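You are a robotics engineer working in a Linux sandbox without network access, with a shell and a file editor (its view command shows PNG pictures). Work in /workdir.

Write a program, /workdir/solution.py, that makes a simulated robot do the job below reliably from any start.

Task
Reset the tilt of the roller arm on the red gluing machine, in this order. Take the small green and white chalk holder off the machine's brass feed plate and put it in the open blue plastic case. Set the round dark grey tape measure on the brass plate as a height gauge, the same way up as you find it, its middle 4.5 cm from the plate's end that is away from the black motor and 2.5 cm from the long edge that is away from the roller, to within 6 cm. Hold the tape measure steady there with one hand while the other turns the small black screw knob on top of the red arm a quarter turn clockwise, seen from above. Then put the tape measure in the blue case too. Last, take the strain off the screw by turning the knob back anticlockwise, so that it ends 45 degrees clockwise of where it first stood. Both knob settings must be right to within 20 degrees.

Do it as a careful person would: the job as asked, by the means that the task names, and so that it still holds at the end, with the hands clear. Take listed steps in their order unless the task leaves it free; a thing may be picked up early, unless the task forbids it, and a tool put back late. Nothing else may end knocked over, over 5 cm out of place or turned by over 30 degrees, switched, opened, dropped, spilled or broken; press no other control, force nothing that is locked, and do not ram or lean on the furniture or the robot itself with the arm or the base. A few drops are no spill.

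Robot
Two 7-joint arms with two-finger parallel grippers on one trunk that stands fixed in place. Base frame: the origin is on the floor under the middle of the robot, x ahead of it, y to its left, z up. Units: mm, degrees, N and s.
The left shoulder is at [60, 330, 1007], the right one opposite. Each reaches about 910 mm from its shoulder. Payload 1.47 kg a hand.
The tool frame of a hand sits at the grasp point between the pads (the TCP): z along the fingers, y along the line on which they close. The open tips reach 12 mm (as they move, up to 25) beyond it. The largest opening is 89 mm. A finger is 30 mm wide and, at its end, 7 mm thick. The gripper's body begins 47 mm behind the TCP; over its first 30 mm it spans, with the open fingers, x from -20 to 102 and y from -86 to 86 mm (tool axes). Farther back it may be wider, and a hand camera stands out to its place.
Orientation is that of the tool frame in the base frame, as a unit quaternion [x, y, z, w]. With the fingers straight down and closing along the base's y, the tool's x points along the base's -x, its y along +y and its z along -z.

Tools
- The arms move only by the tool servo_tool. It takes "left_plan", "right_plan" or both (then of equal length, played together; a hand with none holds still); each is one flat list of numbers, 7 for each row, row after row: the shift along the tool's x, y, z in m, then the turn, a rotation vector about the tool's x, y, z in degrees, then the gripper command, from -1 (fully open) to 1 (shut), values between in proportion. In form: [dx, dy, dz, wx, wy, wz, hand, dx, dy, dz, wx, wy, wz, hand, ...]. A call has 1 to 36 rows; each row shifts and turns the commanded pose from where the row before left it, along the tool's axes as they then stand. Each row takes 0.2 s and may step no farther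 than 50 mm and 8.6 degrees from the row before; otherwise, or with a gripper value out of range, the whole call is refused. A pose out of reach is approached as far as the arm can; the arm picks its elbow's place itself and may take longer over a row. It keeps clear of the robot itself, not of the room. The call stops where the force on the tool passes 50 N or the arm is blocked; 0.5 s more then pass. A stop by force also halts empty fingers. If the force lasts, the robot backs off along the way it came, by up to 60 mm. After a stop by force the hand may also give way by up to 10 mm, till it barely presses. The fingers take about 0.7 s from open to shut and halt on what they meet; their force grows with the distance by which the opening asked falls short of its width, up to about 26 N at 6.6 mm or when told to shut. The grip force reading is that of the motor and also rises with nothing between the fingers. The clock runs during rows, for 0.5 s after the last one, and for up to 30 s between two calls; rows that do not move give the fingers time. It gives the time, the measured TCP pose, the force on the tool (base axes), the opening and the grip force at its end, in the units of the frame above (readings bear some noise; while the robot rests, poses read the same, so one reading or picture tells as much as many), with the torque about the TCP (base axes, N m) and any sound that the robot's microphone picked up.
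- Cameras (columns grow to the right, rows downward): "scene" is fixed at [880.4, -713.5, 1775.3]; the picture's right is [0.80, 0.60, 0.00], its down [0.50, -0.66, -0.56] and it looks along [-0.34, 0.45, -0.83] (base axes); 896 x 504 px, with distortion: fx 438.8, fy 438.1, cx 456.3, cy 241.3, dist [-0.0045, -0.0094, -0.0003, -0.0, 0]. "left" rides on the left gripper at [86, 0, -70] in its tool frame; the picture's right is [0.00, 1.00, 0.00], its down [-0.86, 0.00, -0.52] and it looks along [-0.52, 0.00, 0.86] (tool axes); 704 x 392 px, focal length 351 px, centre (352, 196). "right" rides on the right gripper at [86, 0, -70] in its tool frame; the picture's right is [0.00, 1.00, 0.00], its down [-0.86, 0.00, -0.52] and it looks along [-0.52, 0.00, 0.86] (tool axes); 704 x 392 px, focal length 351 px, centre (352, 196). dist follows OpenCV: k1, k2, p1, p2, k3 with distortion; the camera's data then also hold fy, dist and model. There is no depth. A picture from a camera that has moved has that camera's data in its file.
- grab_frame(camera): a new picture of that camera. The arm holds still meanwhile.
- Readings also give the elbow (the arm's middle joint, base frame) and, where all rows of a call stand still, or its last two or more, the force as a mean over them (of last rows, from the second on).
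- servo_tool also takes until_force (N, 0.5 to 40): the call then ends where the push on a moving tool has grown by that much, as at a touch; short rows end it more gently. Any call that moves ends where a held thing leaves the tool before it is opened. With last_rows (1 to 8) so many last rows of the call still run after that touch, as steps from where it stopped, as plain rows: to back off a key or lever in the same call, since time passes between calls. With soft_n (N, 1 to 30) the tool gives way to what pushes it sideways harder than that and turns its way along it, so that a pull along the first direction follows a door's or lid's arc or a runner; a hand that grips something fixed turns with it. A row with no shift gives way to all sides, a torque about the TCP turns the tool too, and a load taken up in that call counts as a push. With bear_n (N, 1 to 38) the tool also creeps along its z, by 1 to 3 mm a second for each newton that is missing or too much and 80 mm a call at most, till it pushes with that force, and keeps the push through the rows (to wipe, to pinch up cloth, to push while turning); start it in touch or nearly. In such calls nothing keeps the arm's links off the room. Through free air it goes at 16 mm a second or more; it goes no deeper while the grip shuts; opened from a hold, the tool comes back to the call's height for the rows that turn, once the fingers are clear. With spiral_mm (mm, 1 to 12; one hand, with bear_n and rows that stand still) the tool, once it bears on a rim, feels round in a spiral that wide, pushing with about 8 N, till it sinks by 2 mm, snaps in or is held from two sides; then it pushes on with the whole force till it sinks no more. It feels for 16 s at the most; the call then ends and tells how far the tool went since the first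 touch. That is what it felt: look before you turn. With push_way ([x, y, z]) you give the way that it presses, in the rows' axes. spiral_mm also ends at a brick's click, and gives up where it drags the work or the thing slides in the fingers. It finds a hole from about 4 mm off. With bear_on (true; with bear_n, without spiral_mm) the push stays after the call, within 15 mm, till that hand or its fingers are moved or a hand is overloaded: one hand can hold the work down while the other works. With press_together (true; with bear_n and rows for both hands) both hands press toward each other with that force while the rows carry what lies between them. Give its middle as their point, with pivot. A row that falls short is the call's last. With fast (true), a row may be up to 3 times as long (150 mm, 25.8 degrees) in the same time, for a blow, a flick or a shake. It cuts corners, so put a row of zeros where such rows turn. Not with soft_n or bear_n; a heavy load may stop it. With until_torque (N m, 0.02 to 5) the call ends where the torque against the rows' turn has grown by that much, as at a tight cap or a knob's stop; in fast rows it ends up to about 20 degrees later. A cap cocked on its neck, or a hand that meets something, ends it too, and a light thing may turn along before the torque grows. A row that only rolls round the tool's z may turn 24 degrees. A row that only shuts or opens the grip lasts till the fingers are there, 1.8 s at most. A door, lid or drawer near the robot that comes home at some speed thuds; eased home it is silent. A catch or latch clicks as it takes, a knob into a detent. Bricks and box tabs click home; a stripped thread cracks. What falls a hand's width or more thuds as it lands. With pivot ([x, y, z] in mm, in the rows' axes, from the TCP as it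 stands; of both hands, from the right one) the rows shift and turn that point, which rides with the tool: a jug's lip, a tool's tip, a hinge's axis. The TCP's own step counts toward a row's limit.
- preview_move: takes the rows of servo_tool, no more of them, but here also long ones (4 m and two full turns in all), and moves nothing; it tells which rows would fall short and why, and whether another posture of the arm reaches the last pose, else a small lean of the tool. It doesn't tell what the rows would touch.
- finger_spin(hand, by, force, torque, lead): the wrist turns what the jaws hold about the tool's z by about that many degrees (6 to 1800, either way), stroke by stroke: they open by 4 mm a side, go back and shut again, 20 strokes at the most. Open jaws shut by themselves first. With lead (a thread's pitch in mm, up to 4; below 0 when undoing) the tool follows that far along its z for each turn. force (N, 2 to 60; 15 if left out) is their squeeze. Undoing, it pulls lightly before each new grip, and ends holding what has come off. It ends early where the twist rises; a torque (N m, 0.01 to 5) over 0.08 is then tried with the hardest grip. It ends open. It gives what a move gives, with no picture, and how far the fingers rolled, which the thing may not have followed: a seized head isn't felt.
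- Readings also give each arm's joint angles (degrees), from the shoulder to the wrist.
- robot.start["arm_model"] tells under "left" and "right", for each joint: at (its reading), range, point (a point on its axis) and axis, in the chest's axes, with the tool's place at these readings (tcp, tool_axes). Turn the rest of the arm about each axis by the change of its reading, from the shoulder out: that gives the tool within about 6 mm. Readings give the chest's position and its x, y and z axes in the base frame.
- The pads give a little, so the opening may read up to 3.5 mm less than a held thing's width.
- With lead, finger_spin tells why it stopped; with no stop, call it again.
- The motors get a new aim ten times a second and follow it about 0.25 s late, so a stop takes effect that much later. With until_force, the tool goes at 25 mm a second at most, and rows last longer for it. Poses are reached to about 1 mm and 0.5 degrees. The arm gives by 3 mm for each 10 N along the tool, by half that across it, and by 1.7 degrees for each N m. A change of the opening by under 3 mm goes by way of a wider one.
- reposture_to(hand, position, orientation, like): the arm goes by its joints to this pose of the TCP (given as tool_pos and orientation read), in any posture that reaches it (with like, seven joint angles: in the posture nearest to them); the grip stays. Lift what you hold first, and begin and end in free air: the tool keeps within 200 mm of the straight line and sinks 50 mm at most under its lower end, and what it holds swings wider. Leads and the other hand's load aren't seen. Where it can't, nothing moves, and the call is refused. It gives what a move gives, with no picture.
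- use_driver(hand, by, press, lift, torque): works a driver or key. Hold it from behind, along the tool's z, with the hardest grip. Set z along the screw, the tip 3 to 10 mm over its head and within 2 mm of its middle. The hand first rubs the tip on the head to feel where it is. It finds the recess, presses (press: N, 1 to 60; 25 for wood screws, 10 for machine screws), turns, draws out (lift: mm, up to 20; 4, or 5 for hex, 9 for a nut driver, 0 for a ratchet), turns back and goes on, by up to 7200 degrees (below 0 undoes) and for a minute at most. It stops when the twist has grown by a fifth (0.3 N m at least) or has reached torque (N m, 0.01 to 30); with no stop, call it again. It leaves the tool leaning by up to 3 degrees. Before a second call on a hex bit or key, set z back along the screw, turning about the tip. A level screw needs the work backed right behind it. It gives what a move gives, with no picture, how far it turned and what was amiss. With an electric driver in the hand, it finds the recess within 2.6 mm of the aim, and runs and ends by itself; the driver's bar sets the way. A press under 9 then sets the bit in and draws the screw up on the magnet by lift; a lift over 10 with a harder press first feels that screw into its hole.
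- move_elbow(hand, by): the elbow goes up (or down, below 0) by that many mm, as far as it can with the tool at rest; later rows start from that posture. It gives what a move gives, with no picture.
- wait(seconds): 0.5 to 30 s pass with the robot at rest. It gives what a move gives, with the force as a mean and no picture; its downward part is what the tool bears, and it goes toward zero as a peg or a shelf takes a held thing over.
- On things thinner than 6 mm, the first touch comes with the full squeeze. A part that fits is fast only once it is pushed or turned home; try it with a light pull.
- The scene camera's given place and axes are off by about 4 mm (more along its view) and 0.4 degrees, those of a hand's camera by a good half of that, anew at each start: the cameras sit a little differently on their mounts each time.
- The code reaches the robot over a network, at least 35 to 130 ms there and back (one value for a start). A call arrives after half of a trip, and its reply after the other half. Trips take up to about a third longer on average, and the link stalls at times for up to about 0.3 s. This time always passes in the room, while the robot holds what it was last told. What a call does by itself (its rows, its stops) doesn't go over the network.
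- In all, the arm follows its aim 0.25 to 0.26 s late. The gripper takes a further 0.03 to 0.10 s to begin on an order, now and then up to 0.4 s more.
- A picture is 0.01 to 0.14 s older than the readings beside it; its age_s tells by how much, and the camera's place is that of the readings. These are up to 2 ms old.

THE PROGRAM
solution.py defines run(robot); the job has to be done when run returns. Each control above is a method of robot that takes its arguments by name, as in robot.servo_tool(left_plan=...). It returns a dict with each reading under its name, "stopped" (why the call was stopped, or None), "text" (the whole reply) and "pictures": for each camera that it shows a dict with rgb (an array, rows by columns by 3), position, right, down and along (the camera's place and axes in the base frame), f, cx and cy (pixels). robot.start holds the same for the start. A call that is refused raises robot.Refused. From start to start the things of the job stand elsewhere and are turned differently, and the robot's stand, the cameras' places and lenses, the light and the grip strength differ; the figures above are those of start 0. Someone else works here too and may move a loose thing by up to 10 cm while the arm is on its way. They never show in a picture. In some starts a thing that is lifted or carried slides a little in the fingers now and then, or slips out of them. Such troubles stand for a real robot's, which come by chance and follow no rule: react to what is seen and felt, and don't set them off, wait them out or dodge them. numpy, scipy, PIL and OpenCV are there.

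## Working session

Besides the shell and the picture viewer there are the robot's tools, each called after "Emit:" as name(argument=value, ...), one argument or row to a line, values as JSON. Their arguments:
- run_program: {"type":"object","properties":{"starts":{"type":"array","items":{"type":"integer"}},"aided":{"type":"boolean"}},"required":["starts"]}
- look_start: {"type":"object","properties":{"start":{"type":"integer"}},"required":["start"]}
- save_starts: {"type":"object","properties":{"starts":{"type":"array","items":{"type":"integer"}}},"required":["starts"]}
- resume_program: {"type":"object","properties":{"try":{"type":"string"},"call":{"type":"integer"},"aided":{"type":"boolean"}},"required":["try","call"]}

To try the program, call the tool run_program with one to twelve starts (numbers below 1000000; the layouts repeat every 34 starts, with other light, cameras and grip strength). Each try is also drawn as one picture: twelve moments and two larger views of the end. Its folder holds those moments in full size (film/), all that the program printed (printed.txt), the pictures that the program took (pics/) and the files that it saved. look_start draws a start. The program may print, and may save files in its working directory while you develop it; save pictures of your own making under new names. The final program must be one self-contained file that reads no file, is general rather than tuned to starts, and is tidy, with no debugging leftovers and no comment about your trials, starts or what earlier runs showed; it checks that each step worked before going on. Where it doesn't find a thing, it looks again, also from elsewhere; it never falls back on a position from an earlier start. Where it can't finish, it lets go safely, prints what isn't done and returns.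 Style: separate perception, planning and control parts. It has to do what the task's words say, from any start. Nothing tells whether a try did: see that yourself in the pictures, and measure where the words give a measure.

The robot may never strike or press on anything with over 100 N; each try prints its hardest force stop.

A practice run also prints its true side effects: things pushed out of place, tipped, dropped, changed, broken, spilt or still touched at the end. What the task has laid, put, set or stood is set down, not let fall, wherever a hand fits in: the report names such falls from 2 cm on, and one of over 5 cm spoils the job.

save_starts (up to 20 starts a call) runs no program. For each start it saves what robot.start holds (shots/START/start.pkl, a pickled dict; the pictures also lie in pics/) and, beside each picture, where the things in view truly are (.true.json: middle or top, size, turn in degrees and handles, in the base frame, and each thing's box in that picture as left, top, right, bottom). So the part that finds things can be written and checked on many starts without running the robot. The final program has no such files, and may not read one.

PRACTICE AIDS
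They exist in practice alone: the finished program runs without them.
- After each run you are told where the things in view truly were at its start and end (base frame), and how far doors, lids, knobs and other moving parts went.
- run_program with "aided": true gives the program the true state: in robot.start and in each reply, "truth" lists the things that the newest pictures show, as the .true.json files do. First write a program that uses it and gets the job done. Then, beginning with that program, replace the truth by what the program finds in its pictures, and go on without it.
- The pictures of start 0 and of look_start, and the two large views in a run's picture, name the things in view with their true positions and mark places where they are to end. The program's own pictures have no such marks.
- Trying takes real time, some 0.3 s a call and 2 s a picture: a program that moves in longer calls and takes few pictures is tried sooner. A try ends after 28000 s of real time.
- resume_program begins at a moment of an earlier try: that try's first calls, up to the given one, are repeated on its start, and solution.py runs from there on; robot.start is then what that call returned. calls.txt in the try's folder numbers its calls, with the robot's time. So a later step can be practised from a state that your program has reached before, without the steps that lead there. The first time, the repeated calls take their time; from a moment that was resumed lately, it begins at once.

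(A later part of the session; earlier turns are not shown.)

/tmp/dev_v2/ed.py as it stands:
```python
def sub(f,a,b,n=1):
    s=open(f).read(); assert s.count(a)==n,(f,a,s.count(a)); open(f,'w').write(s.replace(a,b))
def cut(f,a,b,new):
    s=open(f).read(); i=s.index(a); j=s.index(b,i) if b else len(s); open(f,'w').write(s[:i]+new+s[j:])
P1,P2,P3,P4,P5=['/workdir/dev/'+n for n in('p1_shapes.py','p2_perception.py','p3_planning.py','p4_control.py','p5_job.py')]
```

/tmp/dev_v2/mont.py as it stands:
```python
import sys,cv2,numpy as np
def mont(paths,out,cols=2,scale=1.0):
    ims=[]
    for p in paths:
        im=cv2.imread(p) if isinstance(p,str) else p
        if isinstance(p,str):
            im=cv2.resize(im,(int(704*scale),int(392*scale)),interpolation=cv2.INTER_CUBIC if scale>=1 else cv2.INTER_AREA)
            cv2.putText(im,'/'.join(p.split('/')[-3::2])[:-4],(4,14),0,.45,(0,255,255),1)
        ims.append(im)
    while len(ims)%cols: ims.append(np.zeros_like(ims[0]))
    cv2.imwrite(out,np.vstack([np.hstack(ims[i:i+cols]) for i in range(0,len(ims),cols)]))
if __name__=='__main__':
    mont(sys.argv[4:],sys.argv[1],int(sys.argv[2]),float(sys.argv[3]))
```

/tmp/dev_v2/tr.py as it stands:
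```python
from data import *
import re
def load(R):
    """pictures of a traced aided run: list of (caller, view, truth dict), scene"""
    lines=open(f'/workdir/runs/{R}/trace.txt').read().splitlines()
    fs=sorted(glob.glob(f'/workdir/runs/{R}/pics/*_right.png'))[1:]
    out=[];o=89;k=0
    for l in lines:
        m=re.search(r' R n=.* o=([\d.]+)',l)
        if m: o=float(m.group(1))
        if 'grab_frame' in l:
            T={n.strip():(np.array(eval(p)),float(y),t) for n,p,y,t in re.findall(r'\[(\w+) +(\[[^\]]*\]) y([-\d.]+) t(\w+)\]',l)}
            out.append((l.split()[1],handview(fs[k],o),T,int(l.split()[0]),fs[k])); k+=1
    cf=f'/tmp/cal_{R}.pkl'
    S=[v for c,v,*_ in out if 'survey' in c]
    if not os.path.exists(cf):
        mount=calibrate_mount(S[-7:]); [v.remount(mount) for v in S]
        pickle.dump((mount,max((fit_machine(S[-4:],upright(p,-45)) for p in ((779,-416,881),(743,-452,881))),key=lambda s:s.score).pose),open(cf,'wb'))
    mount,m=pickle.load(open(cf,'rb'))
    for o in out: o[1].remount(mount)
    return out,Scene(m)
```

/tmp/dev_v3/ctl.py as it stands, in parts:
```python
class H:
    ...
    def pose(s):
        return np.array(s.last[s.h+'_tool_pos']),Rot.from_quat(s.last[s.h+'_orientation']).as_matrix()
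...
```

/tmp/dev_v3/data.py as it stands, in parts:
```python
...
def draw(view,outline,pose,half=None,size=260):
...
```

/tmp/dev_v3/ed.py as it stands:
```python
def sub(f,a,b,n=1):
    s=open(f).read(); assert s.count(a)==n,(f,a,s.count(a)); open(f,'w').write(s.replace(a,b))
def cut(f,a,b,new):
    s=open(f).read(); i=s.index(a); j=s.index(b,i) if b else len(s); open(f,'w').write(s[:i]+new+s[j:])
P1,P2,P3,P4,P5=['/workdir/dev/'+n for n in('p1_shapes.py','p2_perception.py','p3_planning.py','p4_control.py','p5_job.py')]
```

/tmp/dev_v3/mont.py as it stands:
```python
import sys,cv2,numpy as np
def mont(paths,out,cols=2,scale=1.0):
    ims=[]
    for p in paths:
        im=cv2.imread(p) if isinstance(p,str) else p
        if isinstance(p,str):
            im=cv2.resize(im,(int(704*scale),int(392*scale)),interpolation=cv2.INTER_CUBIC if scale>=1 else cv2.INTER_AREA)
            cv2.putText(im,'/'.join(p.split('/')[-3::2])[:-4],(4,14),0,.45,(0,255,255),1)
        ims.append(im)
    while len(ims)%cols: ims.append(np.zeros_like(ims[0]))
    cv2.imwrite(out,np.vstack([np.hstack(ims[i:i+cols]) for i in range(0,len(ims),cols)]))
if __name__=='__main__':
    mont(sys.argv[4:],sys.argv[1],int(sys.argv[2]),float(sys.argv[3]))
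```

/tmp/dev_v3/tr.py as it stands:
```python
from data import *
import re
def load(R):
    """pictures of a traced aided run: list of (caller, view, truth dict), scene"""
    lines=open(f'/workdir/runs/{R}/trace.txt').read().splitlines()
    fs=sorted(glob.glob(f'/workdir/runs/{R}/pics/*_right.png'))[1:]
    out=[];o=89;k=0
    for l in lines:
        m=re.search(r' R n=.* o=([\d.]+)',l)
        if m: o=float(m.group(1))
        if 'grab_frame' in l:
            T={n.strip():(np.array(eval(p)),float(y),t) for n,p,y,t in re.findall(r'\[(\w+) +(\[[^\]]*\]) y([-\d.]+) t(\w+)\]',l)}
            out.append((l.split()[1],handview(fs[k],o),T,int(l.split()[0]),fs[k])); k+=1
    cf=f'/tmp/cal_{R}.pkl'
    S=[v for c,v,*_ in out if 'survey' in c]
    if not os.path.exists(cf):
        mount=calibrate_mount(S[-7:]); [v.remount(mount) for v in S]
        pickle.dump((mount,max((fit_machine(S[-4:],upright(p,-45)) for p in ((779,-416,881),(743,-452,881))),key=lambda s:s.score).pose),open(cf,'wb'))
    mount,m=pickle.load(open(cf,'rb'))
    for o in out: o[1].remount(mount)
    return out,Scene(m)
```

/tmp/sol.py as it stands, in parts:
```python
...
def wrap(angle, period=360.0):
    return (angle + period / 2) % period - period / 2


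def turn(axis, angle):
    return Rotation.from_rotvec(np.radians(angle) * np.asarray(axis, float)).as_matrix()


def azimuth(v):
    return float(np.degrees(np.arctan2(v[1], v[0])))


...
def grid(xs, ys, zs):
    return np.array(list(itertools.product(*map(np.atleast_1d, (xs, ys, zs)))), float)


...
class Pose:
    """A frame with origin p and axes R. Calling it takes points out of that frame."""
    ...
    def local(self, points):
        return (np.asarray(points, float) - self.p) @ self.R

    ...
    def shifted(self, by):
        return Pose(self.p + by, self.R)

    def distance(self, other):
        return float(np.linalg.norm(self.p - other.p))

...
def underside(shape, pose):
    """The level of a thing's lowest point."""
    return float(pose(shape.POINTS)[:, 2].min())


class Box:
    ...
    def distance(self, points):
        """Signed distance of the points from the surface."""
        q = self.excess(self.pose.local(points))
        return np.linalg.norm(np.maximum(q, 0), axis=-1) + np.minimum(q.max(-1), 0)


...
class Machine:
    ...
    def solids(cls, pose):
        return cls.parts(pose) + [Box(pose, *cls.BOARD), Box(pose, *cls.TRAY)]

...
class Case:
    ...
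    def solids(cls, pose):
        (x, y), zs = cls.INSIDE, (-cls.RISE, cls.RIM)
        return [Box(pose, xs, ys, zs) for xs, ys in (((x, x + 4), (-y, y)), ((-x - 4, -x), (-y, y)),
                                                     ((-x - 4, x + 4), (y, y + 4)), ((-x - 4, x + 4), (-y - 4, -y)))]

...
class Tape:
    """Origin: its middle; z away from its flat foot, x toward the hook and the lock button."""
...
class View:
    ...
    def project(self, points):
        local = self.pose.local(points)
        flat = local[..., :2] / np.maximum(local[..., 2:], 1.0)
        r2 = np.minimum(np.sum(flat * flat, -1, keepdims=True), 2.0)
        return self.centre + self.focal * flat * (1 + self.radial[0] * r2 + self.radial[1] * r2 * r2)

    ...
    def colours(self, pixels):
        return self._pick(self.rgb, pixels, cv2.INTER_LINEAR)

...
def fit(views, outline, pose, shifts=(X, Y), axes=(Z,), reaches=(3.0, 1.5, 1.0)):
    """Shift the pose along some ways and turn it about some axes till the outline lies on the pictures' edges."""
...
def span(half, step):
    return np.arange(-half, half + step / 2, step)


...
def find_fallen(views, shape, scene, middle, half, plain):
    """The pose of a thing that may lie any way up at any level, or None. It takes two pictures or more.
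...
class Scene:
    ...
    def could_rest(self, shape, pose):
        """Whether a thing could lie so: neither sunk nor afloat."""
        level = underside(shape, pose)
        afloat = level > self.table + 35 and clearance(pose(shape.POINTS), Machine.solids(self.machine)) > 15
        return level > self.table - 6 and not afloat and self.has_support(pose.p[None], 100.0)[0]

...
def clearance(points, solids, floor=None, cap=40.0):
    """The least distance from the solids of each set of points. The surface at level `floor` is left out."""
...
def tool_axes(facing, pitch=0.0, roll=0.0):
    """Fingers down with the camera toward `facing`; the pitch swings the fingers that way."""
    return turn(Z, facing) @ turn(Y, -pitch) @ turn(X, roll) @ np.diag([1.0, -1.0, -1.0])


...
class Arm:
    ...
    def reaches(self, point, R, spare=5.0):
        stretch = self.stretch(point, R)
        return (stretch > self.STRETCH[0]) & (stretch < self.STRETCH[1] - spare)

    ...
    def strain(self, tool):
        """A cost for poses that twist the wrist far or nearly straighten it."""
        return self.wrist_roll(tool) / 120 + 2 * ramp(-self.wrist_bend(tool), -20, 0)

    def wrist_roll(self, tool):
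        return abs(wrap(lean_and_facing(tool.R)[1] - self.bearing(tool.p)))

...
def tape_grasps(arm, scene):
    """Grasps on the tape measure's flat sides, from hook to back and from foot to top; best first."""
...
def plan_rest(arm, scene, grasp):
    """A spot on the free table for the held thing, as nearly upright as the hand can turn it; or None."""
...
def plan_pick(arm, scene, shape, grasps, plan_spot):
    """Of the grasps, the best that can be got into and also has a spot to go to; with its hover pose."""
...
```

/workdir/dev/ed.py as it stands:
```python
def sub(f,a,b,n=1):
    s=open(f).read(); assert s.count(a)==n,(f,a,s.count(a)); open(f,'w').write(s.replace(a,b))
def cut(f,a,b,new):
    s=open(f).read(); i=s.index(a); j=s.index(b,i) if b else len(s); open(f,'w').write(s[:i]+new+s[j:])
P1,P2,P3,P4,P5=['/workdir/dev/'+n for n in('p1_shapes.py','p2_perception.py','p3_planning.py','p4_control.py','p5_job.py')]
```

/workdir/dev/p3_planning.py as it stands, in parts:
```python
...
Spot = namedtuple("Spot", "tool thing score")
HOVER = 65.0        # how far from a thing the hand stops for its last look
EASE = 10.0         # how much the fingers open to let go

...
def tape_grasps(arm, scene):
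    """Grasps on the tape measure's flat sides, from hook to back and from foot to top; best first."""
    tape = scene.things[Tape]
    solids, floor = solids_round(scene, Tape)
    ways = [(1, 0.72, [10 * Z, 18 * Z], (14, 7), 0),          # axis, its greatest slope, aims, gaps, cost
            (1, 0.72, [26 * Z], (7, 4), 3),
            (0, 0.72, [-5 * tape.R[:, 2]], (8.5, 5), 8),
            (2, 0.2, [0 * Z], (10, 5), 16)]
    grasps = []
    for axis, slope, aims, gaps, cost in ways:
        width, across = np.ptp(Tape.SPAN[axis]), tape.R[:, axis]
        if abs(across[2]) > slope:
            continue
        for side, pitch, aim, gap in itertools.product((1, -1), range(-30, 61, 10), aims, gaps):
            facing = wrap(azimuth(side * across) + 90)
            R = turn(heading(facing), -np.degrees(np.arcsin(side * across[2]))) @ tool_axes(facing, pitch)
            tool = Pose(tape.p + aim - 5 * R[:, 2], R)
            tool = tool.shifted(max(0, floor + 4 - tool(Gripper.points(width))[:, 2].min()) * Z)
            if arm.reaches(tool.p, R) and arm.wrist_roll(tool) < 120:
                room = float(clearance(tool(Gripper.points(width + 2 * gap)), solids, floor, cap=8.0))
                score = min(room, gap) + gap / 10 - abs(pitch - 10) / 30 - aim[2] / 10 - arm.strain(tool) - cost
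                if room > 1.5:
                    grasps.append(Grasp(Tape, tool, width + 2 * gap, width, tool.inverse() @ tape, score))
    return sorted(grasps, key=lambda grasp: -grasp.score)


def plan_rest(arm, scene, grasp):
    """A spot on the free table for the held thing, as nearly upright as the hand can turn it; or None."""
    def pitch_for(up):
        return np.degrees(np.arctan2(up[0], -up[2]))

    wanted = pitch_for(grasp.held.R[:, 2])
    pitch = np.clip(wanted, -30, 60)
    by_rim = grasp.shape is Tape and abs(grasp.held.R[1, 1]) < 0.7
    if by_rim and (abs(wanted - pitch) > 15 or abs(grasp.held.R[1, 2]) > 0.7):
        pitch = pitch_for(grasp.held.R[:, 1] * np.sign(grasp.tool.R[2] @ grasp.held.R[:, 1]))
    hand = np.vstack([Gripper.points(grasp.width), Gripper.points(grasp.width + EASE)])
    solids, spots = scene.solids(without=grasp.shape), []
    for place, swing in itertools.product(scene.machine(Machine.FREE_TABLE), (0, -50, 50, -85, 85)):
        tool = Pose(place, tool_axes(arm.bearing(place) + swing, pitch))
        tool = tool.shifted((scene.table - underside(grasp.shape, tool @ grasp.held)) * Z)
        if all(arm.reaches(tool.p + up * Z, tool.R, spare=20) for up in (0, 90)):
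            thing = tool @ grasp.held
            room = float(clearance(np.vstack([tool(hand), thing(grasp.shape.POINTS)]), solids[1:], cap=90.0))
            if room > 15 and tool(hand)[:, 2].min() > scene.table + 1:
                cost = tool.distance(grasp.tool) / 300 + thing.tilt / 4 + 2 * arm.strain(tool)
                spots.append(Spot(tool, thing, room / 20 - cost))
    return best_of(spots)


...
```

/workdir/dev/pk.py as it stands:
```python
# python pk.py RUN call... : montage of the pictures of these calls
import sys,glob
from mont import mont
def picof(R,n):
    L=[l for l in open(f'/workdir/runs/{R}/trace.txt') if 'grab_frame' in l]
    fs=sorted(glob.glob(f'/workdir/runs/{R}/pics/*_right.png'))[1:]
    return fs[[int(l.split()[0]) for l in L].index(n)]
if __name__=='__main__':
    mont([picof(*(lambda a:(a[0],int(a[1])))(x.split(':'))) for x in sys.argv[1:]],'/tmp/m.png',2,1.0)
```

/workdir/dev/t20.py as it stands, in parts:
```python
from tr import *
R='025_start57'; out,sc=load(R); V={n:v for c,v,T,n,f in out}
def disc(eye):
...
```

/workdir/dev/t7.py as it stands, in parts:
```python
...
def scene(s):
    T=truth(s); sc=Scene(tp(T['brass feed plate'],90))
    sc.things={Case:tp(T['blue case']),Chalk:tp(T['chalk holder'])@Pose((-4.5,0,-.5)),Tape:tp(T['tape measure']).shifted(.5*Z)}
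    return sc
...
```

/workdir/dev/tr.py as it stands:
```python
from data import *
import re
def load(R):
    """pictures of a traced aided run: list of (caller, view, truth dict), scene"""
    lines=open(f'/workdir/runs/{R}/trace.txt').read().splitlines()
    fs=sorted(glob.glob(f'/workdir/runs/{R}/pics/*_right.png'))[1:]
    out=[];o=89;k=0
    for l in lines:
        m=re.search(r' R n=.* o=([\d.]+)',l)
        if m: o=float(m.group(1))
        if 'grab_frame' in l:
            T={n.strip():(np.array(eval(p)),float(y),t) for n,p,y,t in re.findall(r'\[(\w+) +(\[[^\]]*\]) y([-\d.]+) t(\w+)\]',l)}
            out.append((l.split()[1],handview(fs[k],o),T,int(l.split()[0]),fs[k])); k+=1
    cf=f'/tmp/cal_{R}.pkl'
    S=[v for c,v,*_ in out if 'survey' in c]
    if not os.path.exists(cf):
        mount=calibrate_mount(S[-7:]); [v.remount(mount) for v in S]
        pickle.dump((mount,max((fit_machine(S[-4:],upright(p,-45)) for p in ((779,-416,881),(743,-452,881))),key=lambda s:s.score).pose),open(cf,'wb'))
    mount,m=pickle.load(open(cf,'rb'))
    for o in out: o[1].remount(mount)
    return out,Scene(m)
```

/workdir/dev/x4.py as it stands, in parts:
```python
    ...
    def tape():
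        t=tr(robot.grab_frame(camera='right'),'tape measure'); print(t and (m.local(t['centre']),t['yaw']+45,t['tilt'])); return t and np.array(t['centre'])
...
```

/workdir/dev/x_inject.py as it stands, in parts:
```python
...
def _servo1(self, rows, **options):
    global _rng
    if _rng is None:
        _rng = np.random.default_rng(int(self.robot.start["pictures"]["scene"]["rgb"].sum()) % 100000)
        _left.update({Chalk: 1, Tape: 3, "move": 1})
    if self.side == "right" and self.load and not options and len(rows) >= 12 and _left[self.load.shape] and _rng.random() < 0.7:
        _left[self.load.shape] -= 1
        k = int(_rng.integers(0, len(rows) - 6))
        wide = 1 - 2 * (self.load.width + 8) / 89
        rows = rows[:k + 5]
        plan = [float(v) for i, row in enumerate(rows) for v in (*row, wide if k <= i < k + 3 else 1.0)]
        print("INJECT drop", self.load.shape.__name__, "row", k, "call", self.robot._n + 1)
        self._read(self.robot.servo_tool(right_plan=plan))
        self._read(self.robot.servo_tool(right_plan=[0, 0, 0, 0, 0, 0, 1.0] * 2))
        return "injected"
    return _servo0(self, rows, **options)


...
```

```bash
cd /workdir/dev; cat > t21.py <<'E'
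from tr import *
ims=[]
for R,n in (('025_start48',189),('025_start57',149),('027_start66',None)):
    out,sc=load(R); V={k:v for c,v,T,k,f in out}
    n=n or [k for k in V if k>40][0]; v=V[n]
    us,vs=np.meshgrid(np.arange(-290,10,.7),np.arange(240,-240,-.7))
    im=v.colours(v.project(sc.machine(np.stack([us,vs,0*us-125],-1))))[:,:,::-1].astype(np.uint8).copy()
    for u in range(-250,1,50): x=int((u+290)/.7); cv2.line(im,(x,0),(x,700),(0,255,255),1); cv2.putText(im,str(u),(x+2,12),0,.4,(0,255,255))
    for w in range(-200,201,50): y=int((240-w)/.7); cv2.line(im,(0,y),(500,y),(0,255,255),1); cv2.putText(im,str(w),(2,y-2),0,.4,(0,255,255))
    print(sc.machine.local(v.pose.p)); ims.append(im)
cv2.imwrite('/tmp/m.png',np.hstack(ims))
E
python t21.py
```

```text
[-358.4  276.1  145.9]
[-105.1  -47.6  175.7]
[-241.6  -22.2  107.5]
```

View /tmp/m.png

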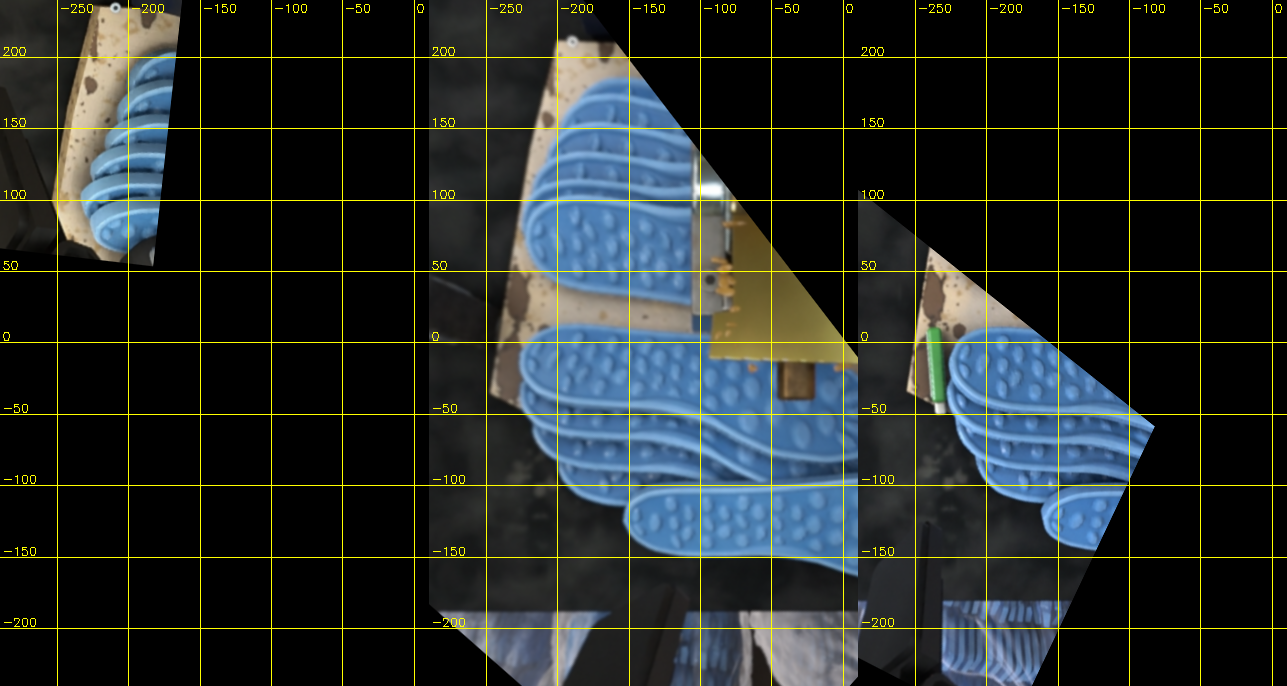

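```bash
cd /workdir/dev; awk '$1>155' ../runs/027_start66/notes.txt | grep -v 'NONE $'; awk '$1>=163 && $1<=172' ../runs/027_start66/trace.txt | cut -c1-215 | sed 's/servo_tool//'; echo; awk '$1>205' ../runs/027_start65/notes.txt | grep -v 'find Tape NONE' | grep -v Case | awk '{print}' | cut -c1-90 | head -40
```

```text
161 find_fallen Chalk [ 542.6 -271.5  728.3] y-133 t176 
164 confirm Chalk [ 543.7 -271.3  728.3] y-134 t176 score 0.87 d 1.1 a 0.6
170 confirm Chalk [ 543.4 -271.9  728.3] y-133 t176 score 0.78 d 0.6 a 0.6
163 follow<travel<grip<fetch_chalk<stow  R n=7 d=[-9.1 -7.3 89.1] g=0.42  | t=454.7 p=[528.2, -257.6, 816.6] F=[-0.2, -0.2, -1.3] o=25.8 J=[-116, -18, 128, 134, 7, 29, -39]
164 look<last_look<grip<fetch_chalk<stow grab_frame  [chalk [540.0, -274.0, 725.0] y-133.0 t180] [blue  [442.0, -165.0, 724.0] y-39.0 tNone] [tape  [386.0, -25.0, 753.0] y-118.0 t1] [rolle -0.0]
165 follow<move<settle<grip<fetch_chalk  R n=1 d=[0.6 1.6 1.9] g=0.42  | t=455.7 p=[530.2, -259.7, 814.7] F=[-0.3, 0.3, 0.7] o=25.8
166 follow<move<settle<grip<fetch_chalk  R n=1 d=[ 0.7 -0.9 -0.5] g=0.42  | t=456.5 p=[530.4, -258.6, 814.6] F=[0.1, -0.3, 0.3] o=25.8
167 feel<grip<fetch_chalk<stow  R n=13 d=[-0.  -0.2 51.5] g=0.42 until_force=4.0 | t=459.6 p=[537.6, -265.9, 764.3] F=[0.1, 0.6, 0.8] o=25.8
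168 feel<grip<fetch_chalk<stow  R n=7 d=[ 0.3  0.2 13.2] g=0.42 until_force=4.0 | t=461.7 p=[539.3, -267.8, 753.3] F=[0.2, 0.1, 0.0] o=25.8 STOP stopped in row 7 (right hand): the force on the tool changed
169 follow<move<grip<fetch_chalk<stow  R n=1 d=[ 0.   0.3 -1.5] g=0.42  | t=462.5 p=[538.9, -268.0, 754.4] F=[-0.7, 0.5, -1.5] o=25.8
170 look<last_look<grip<fetch_chalk<stow grab_frame  [chalk [540.0, -274.0, 725.0] y-133.0 t180] [blue  [442.0, -165.0, 724.0] y-39.0 tNone] [tape  [386.0, -25.0, 753.0] y-118.0 t1] [rolle -0.0]
171 shut<grip<fetch_chalk<stow  R n=3 d=[0. 0. 0.] g=1.00  | t=464.4 p=[538.9, -267.8, 754.6] F=[-0.3, 0.8, 0.8] o=0.0
172 open<grip<fetch_chalk<stow  R n=2 d=[0. 0. 0.] g=0.42  | t=465.6 p=[538.9, -267.8, 754.5] F=[0.1, 0.4, -1.0] o=25.8

213 find Chalk [493.5 -19.2 731.3] y32 t0 
217 find_fallen Tape [ 533.7 -244.   739.8] y-169 t90 
222 find_fallen Tape [ 534.1 -242.1  741. ] y-168 t94 
225 confirm Tape [ 531.4 -239.5  741. ] y-167 t94 score 0.58 d 3.8 a 0.3
229 confirm Tape [ 530.  -236.6  741. ] y-171 t94 score 0.54 d 3.3 a 3.4
244 find_fallen Tape [ 383.2 -238.   740.5] y104 t91 
247 confirm Tape [ 385.1 -238.4  740.5] y106 t91 score 0.60 d 1.9 a 1.6
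251 confirm Tape [ 385.2 -238.   740.5] y107 t91 score 0.58 d 0.5 a 1.3
267 find_fallen Tape [ 384.6 -239.   740.5] y105 t90 
270 confirm Tape [ 385.9 -239.3  740.5] y106 t90 score 0.61 d 1.3 a 1.1
274 confirm Tape [ 386.5 -238.9  740.5] y109 t90 score 0.57 d 0.8 a 2.9
290 find_fallen Tape [ 384.8 -238.9  740.4] y105 t90 
293 confirm Tape [ 386.4 -239.2  740.4] y107 t90 score 0.59 d 1.6 a 1.9
297 confirm Tape [ 386.4 -238.9  740.4] y109 t90 score 0.56 d 0.3 a 2.5
311 find_fallen Tape [ 385.5 -237.6  740.8] y105 t90 
314 confirm Tape [ 387.  -237.8  740.8] y106 t90 score 0.59 d 1.5 a 1.2
318 confirm Tape NONE score 0.52 d 1.9 a 2.4
321 find Chalk [493.9 -18.8 731.3] y32 t0 
325 find_fallen Tape [ 385.6 -237.6  740.7] y105 t90 
328 confirm Tape NONE score 0.52 d 3.5 a 0.9
332 confirm Tape NONE score 0.43 d 3.5 a 7.1
346 find_fallen Tape [ 359.8 -213.1  740.6] y112 t91 
349 confirm Tape [ 362.8 -213.2  740.6] y110 t91 score 0.55 d 3.0 a 2.1
355 confirm Tape NONE score 0.47 d 2.5 a 1.9
359 find Chalk [493.7 -19.2 731.3] y32 t0 
365 find_fallen Tape [ 360.  -213.   740.8] y111 t91 
368 confirm Tape [ 361.9 -212.9  740.8] y113 t91 score 0.60 d 1.9 a 1.4
372 confirm Tape [ 363.1 -211.7  740.8] y114 t91 score 0.54 d 1.7 a 1.1
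387 find_fallen Tape [ 359.6 -214.7  740.7] y111 t90 
390 confirm Tape NONE score 0.52 d 3.0 a 1.3
395 confirm Tape NONE score 0.48 d 7.2 a 9.2
409 find_fallen Tape [ 361.7 -213.2  740.5] y112 t91 
412 confirm Tape [ 363.5 -213.3  740.5] y114 t91 score 0.58 d 1.8 a 1.7
417 confirm Tape [ 364.5 -212.9  740.5] y114 t91 score 0.58 d 1.0 a 0.1
433 find_fallen Tape [ 360.3 -214.9  740.3] y111 t90 
436 confirm Tape [ 363.  -214.6  740.3] y109 t90 score 0.57 d 2.7 a 2.0
441 confirm Tape NONE score 0.47 d 1.5 a 4.3
455 find_fallen Tape [ 359.8 -214.3  741. ] y113 t90 
458 confirm Tape NONE score 0.52 d 4.1 a 2.0
462 confirm Tape NONE score 0.50 d 4.2 a 1.2
```

```bash
cd /workdir/dev; cat > t22.py <<'E'
# does the regrasp loop stand a toppled tape up?  python t22.py part
from t7 import *
part=int(sys.argv[1]); rng=np.random.default_rng(part); N=int(sys.argv[2]) if len(sys.argv)>2 else 25
res=[]
for k in range(N):
    s=int(rng.choice([x for x in range(34) if x!=20])); sc=scene(s); del sc.things[Chalk]
    while True:
        p=np.array([rng.uniform(330,700),rng.uniform(-330,130),0]); kind=rng.choice(['lie','roll'],p=[.65,.35])
        Rm=turn(Z,rng.uniform(0,360))@(turn(X,rng.choice([90,-90])) if kind=='lie' else turn(Y,rng.uniform(60,300)))
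        t=Pose(p,Rm); t=t.shifted((sc.table-underside(Tape,t))*Z)
        if sc.could_rest(Tape,t) and clearance(t(Tape.POINTS),sc.solids(Tape)[1:])>3 and sc.machine.local(t.p)[0]>-540 and sc.machine.local(t.p)[1]>-170: break
    sc.things[Tape]=t; log=f'{s} {kind} {t.p[:2].round()} y{t.yaw:.0f} t{t.tilt:.0f}:'; n=0
    while sc.things[Tape].tilt>20 and n<5:
        pl=plan_pick(R,sc,Tape,tape_grasps(R,sc),lambda g:plan_rest(R,sc,g))
        if not pl: log+=' NOGRASP'; n=9; break
        sp=plan_rest(R,sc,pl[0]); sc.things[Tape]=sp.thing; n+=1
        log+=f' w{pl[0].width:.0f}>{sp.thing.p[:2].round()}t{sp.thing.tilt:.0f}'
    res.append(n)
    if n>3 or n>2 and kind=='lie': print(log,flush=True)
print(np.bincount(res))
E
(timeout 570 python t22.py 0 30 > /tmp/fb0.txt 2>&1 & timeout 570 python t22.py 1 30 > /tmp/fb1.txt 2>&1; wait); cat /tmp/fb0.txt /tmp/fb1.txt | cut -c1-200
```

```text
4 lie [673. 115.] y-49 t90: w72>[739.  58.]t90 w72>[739.  58.]t90 w72>[739.  58.]t90 w72>[739.  58.]t90 w72>[739.  58.]t90
23 roll [ 444. -206.] y137 t177: w32>[ 353. -220.]t87 w32>[ 358. -218.]t57 w32>[ 358. -218.]t27 w32>[ 358. -218.]t0
31 lie [ 396. -151.] y-99 t90: w72>[ 359. -217.]t90 w72>[ 359. -217.]t90 w72>[ 359. -217.]t90 w72>[ 359. -217.]t90 w72>[ 359. -217.]t90
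23 lie [698.  29.] y152 t90: w72>[702.  21.]t90 w72>[702.  21.]t90 w72>[702.  21.]t90 w72>[702.  21.]t90 w72>[702.  21.]t90
[ 0 15 10  1  1  3]
15 lie [645. -57.] y-58 t90: w72>[678.  47.]t90 w72>[678.  47.]t90 w72>[678.  47.]t90 w72>[678.  47.]t90 w72>[678.  47.]t90
3 roll [651. -39.] y-57 t170: w32>[746.  49.]t90 w32>[742.  51.]t60 w32>[742.  51.]t30 w32>[742.  51.]t0
32 roll [683.  36.] y-56 t75: NOGRASP
1 lie [ 428. -197.] y-93 t90: w72>[ 396. -181.]t90 w72>[ 396. -181.]t90 w72>[ 396. -181.]t90 w72>[ 396. -181.]t90 w72>[ 396. -181.]t90
7 lie [ 455. -269.] y122 t90: w72>[ 421. -206.]t90 w72>[ 421. -206.]t90 w72>[ 421. -206.]t90 w72>[ 421. -206.]t90 w72>[ 421. -206.]t90
[ 0 15  8  2  1  3  0  0  0  1]
```

```bash
cd /workdir/dev; python - <<'E'
from ed import *
sub(P3,'''def plan_rest(arm, scene, grasp):''','''def can_right(arm, tape):
    """Whether the arm could grip a toppled tape measure with the whole range of its pitch left to stand it up."""
    top = azimuth(tape.R[:, 2])
    tools = Pose(tape.p, tool_axes(top, PITCHES[0])), Pose(tape.p, tool_axes(wrap(top + 180), PITCHES[-1]))
    return any(arm.wrist_roll(tool) < 100 and arm.reaches(tool.p + grid(span(15, 15), 0, (0, 90)), tool.R, 15).all()
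               for tool in tools)


def plan_rest(arm, scene, grasp):''')
sub(P3,'''                cost = tool.distance(grasp.tool) / 300 + thing.tilt / 4 + 2 * arm.strain(tool)
''','''                stuck = thing.tilt > 20 and not can_right(arm, thing)
                cost = tool.distance(grasp.tool) / 300 + thing.tilt / 4 + 2 * arm.strain(tool) + 10 * stuck
''')
sub(P3,'pitch = np.clip(wanted, -30, 60)','pitch = np.clip(wanted, PITCHES[0], PITCHES[-1])')
sub(P3,'itertools.product((1, -1), range(-30, 61, 10), aims, gaps)','itertools.product((1, -1), PITCHES, aims, gaps)')
sub(P3,'''EASE = 10.0 ''','''PITCHES = range(-30, 61, 10)        # of a hand at the tape measure
EASE = 10.0 ''')
sub(P3,'''HOVER = 65.0        # how''','''HOVER = 65.0                        # how''')
sub(P3,'''EASE = 10.0         # how''','''EASE = 10.0                         # how''')
E
(timeout 570 python t22.py 0 40 > /tmp/fb0.txt 2>&1 & timeout 570 python t22.py 1 40 > /tmp/fb1.txt 2>&1; wait); cat /tmp/fb0.txt /tmp/fb1.txt | cut -c1-200
```

```text
32 roll [683.  36.] y-56 t75: NOGRASP
[ 0 24 15  0  0  0  0  0  0  1]
```

```bash
cd /workdir/dev; cat /tmp/fb0.txt; echo --; cat /tmp/fb1.txt; uptime; (timeout 560 python t22.py 0 30 > /tmp/fb0.txt 2>&1 & timeout 560 python t22.py 2 30 > /tmp/fb1.txt 2>&1; wait); cat /tmp/fb0.txt /tmp/fb1.txt | cut -c1-200
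```

```text
--
32 roll [683.  36.] y-56 t75: NOGRASP
[ 0 24 15  0  0  0  0  0  0  1]
 06:20:08 up 12:14,  0 users,  load average: 1.51, 1.82, 1.40
[ 0 15 15]
[ 0 12 18]
```

```bash
cd /workdir; cd dev; cat > t23.py <<'E'
from tr import *
ims=[]
for R,ns,p,yaw in (('027_start65',(314,318,328,332),(385.5,-237.6,740.8),105),):
    out,sc=load(R); V={n:(v,T) for c,v,T,n,f in out}; print(sc.table,V[ns[0]][1]['tape'])
    W=[V[n][0] for n in sorted(V) if 305<n<312]; best=find_fallen(W,Tape,sc,np.array(p),160,None); print(best.p,best.yaw,best.tilt,best.R[2])
    for n in ns:
        v=V[n][0]
        print(n,[(dz,round(fit([v],Tape.outline,best.shifted(dz*Z),reaches=(4,2,1.2)).score,2)) for dz in (2,0,-2,-4,-6)])
        ims.append(draw(v,Tape.outline,fit([v],Tape.outline,best.shifted(-3*Z),reaches=(4,2,1.2)).pose,60,330))
    ims+=[draw(v,Tape.outline,best,60,330) for v in W[:2]]
cv2.imwrite('/tmp/m.png',np.vstack([np.hstack(ims[:3]),np.hstack(ims[3:6])]))
E
python t23.py
```

```text
721.8519631223477 (array([ 385., -239.,  736.]), 105.0, '90')
[ 533.7 -243.9  740.1] -169.31945741094194 90.71759141215608 [ 0.1 -1.  -0. ]
314 [(2, 0.85), (0, 0.86), (-2, 0.84), (-4, 0.84), (-6, 0.83)]
318 [(2, 0.76), (0, 0.76), (-2, 0.74), (-4, 0.75), (-6, 0.75)]
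328 [(2, 0.0), (0, 0.0), (-2, 0.0), (-4, 0.0), (-6, 0.0)]
332 [(2, 0.0), (0, 0.0), (-2, 0.0), (-4, 0.0), (-6, 0.0)]
```

View /tmp/m.png

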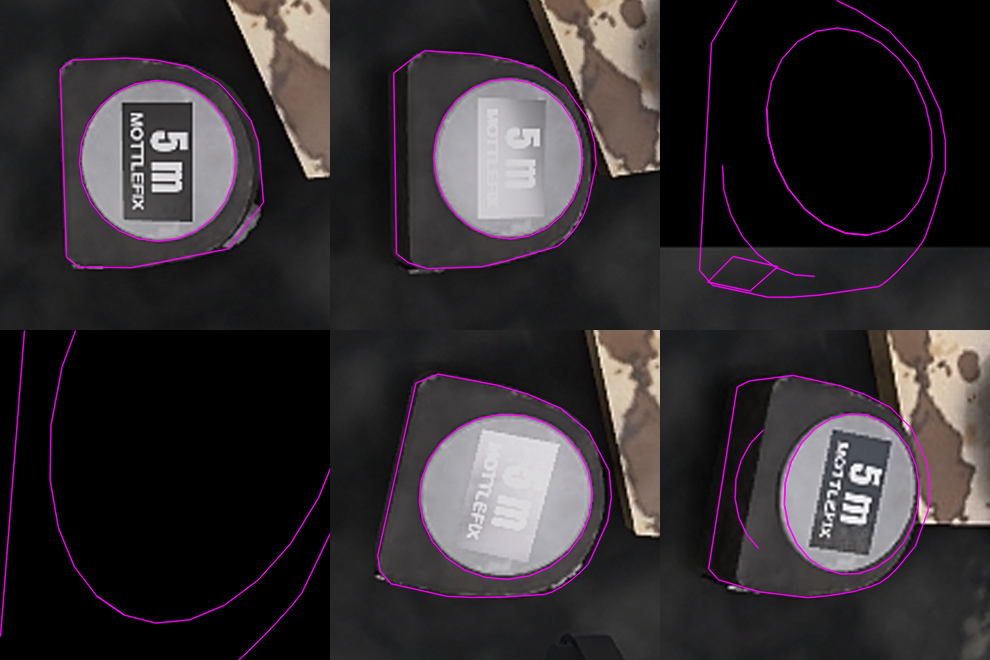

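```bash
cd /workdir/dev; sed -i "s#sorted(glob.glob(f'/workdir/runs/{R}/pics/\*_right.png'))#sorted(glob.glob(f'/workdir/runs/{R}/pics/*_right.png'),key=lambda f:int(f.split('/')[-1].split('_')[0]))#" tr.py pk.py; rm -f /tmp/cal_027_start65.pkl; python t23.py
```

```text
721.8519631223477 (array([ 385., -239.,  736.]), 105.0, '90')
[ 385.5 -237.7  740.8] 104.94952689968432 89.72375116074053 [ 0.1 -1.   0. ]
314 [(2, 0.51), (0, 0.58), (-2, 0.63), (-4, 0.6), (-6, 0.55)]
318 [(2, 0.55), (0, 0.56), (-2, 0.53), (-4, 0.49), (-6, 0.46)]
328 [(2, 0.46), (0, 0.5), (-2, 0.58), (-4, 0.58), (-6, 0.56)]
332 [(2, 0.47), (0, 0.46), (-2, 0.47), (-4, 0.49), (-6, 0.33)]
```

View /tmp/m.png

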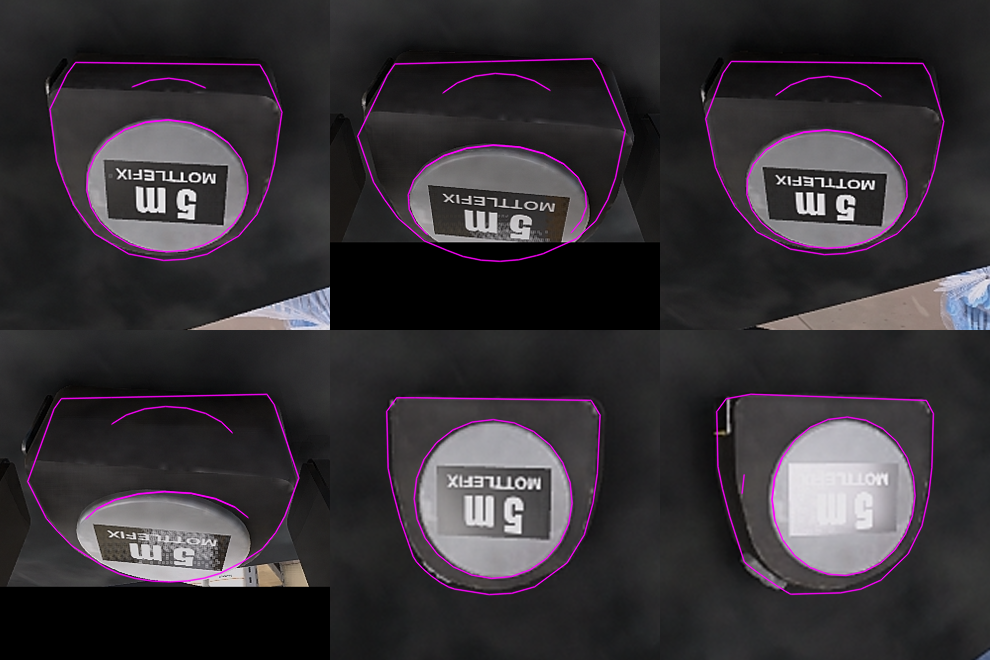

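```bash
cd /workdir/dev; grep -h 'confirm Tape NONE' ../runs/0{18,19,2}*/notes.txt | awk '{print $6"/"$8"/"$10}' | sort -n | tr '\n' ' '; echo; grep -c 'confirm Tape NONE' ../runs/0{18,19,2}*/notes.txt | grep -v ':0' | cut -c9- | tr '\n' ' '; echo; grep -h 'confirm Chalk NONE' ../runs/0{18,19,2}*/notes.txt | awk '{print $6"/"$8"/"$10}' | sort -n | tr '\n' ' '; echo;  grep -h 'confirm Case NONE' ../runs/0{18,19,2}*/notes.txt | awk '{print $6"/"$8"/"$10}' | sort -n | tr '\n' ' '; echo; grep -h 'confirm Case \[' ../runs/027*/notes.txt | sed 's/.*score//' | awk '{print $1}' | sort -n | head -8 | tr '\n' ' '; for r in 63 68 72; do echo; echo == $r; awk '$1>120' ../runs/027_start$r/notes.txt | grep -E 'fallen|confirm Tape' | head -14 | cut -c1-80; done
```

```text
0.13/17.1/4.7 0.42/7.1/11.6 0.43/3.5/7.1 0.44/4.6/7.3 0.44/5.8/7.9 0.45/1.9/1.3 0.46/1.4/2.3 0.46/1.5/1.8 0.46/1.6/1.1 0.46/1.6/2.6 0.47/1.3/5.3 0.47/1.5/4.3 0.47/10.2/5.7 0.47/2.5/1.9 0.47/3.7/6.3 0.48/1.3/2.3 0.48/1.7/5.0 0.48/4.9/8.6 0.48/5.3/9.7 0.48/7.2/9.2 0.49/0.8/4.1 0.49/1.1/4.0 0.49/4.3/6.5 0.49/4.6/0.5 0.49/6.9/10.1 0.50/1.9/2.2 0.50/2.6/5.7 0.50/3.5/1.0 0.50/4.1/1.4 0.50/4.2/1.2 0.50/4.2/1.7 0.51/2.0/3.7 0.51/2.3/1.5 0.51/3.4/2.1 0.51/3.5/1.3 0.51/4.2/1.5 0.52/1.9/2.4 0.52/3.0/1.3 0.52/3.4/1.0 0.52/3.5/0.9 0.52/4.1/2.0 0.61/1.3/9.2 
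025_start55/notes.txt:2 027_start63/notes.txt:4 027_start65/notes.txt:35 027_start72/notes.txt:1 
0.00/0.0/0.0 0.00/0.0/0.0 0.10/7.3/5.7 0.11/26.0/17.3 0.12/2.3/6.6 0.12/6.1/12.9 0.22/10.9/2.6 0.26/8.2/18.8 0.28/6.3/1.8 0.40/2.9/6.3 0.40/3.2/4.9 0.41/0.7/1.2 0.41/0.9/1.0 0.42/0.5/0.3 0.45/0.7/0.8 0.46/0.3/0.7 0.46/1.0/0.3 0.46/2.0/0.3 0.46/2.6/1.2 0.66/11.8/0.1 0.66/12.2/0.1 0.67/10.8/1.0 0.84/6.0/0.1 
0.04/11.0/4.1 0.06/5.1/2.3 0.07/4.3/3.6 0.08/10.5/19.9 0.08/4.8/0.5 0.09/7.1/3.1 0.12/4.7/0.9 0.14/5.6/1.3 0.20/6.3/2.5 0.24/4.8/0.5 0.58/11.0/0.2 
0.84 0.85 0.87 0.87 0.88 0.89 0.89 0.90 
== 63
125 confirm Tape [ 319.4 -243.8  739.9] y-96 t89 score 0.52 d 1.8 a 1.7
139 find_fallen Tape [ 337.8 -237.8  741.9] y-112 t93 
142 confirm Tape NONE score 0.13 d 17.1 a 4.7
148 find_fallen Tape [ 399.9 -198.1  742.3] y-112 t93 
154 find_fallen Tape [ 398.8 -197.9  743.2] y-110 t95 
157 confirm Tape NONE score 0.44 d 5.8 a 7.9
161 find_fallen Tape [ 398.6 -197.6  743.2] y-111 t95 
164 confirm Tape NONE score 0.42 d 7.1 a 11.6
168 confirm Tape NONE score 0.47 d 10.2 a 5.7
184 confirm Tape [ 413.1 -194.2  756.4] y-147 t0 score 0.68 d 1.2 a 0.3
189 confirm Tape [ 415.1 -192.   756.4] y-150 t0 score 0.66 d 2.9 a 3.1
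205 confirm Tape [ 704.4 -432.2  917.4] y129 t0 score 0.72 d 0.9 a 1.4
210 confirm Tape [ 705.  -433.9  917.4] y131 t0 score 0.79 d 1.8 a 1.3
284 confirm Tape [ 675.3 -400.7  917.4] y130 t0 score 0.71 d 0.4 a 0.3

== 68
131 find_fallen Tape [ 451.2 -183.5  753.2] y170 t0 
136 find_fallen Tape [ 451.8 -183.8  753.2] y169 t0 
140 confirm Tape [ 450.8 -183.8  753.2] y168 t0 score 0.73 d 1.0 a 1.0
144 confirm Tape [ 452.5 -184.4  753.2] y168 t0 score 0.73 d 1.9 a 0.4
158 find_fallen Tape NONE 
161 find_fallen Tape NONE 
168 find_fallen Tape NONE 
174 find_fallen Tape NONE 
184 find_fallen Tape NONE 
190 find_fallen Tape [ 609.1 -189.1  756. ] y-137 t101 
196 find_fallen Tape [ 608.3 -188.1  754.8] y-141 t106 
199 confirm Tape [ 609.9 -186.7  754.8] y-140 t106 score 0.71 d 2.2 a 0.2
203 confirm Tape [ 610.3 -183.8  754.8] y-146 t106 score 0.58 d 2.9 a 5.6
220 confirm Tape [ 505.3 -145.9  753.2] y-61 t0 score 0.75 d 0.9 a 0.6

== 72
123 confirm Tape [ 673.7 -247.9  762.3] y-37 t65 score 0.59 d 0.3 a 1.1
139 confirm Tape [ 487.8 -195.5  754.2] y-157 t0 score 0.69 d 0.6 a 0.6
144 confirm Tape [ 488.4 -195.1  754.2] y-157 t0 score 0.69 d 0.7 a 0.1
164 confirm Tape [ 738.9 -395.6  915.2] y133 t0 score 0.71 d 0.8 a 0.4
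170 confirm Tape [ 739.3 -395.5  915.2] y133 t0 score 0.80 d 0.4 a 0.3
248 confirm Tape [ 712.9 -367.5  915.2] y132 t0 score 0.68 d 0.7 a 0.2
254 confirm Tape [ 713.5 -367.9  915.2] y131 t0 score 0.70 d 0.7 a 0.4
271 find_fallen Tape [ 569.3 -105.5  754.2] y-161 t0 
277 find_fallen Tape [ 569.  -104.7  754.2] y-161 t0 
281 confirm Tape [ 568.5 -105.   754.2] y-161 t0 score 0.73 d 0.6 a 0.4
285 confirm Tape [ 569.7 -104.3  754.2] y-162 t0 score 0.68 d 1.3 a 0.4
```

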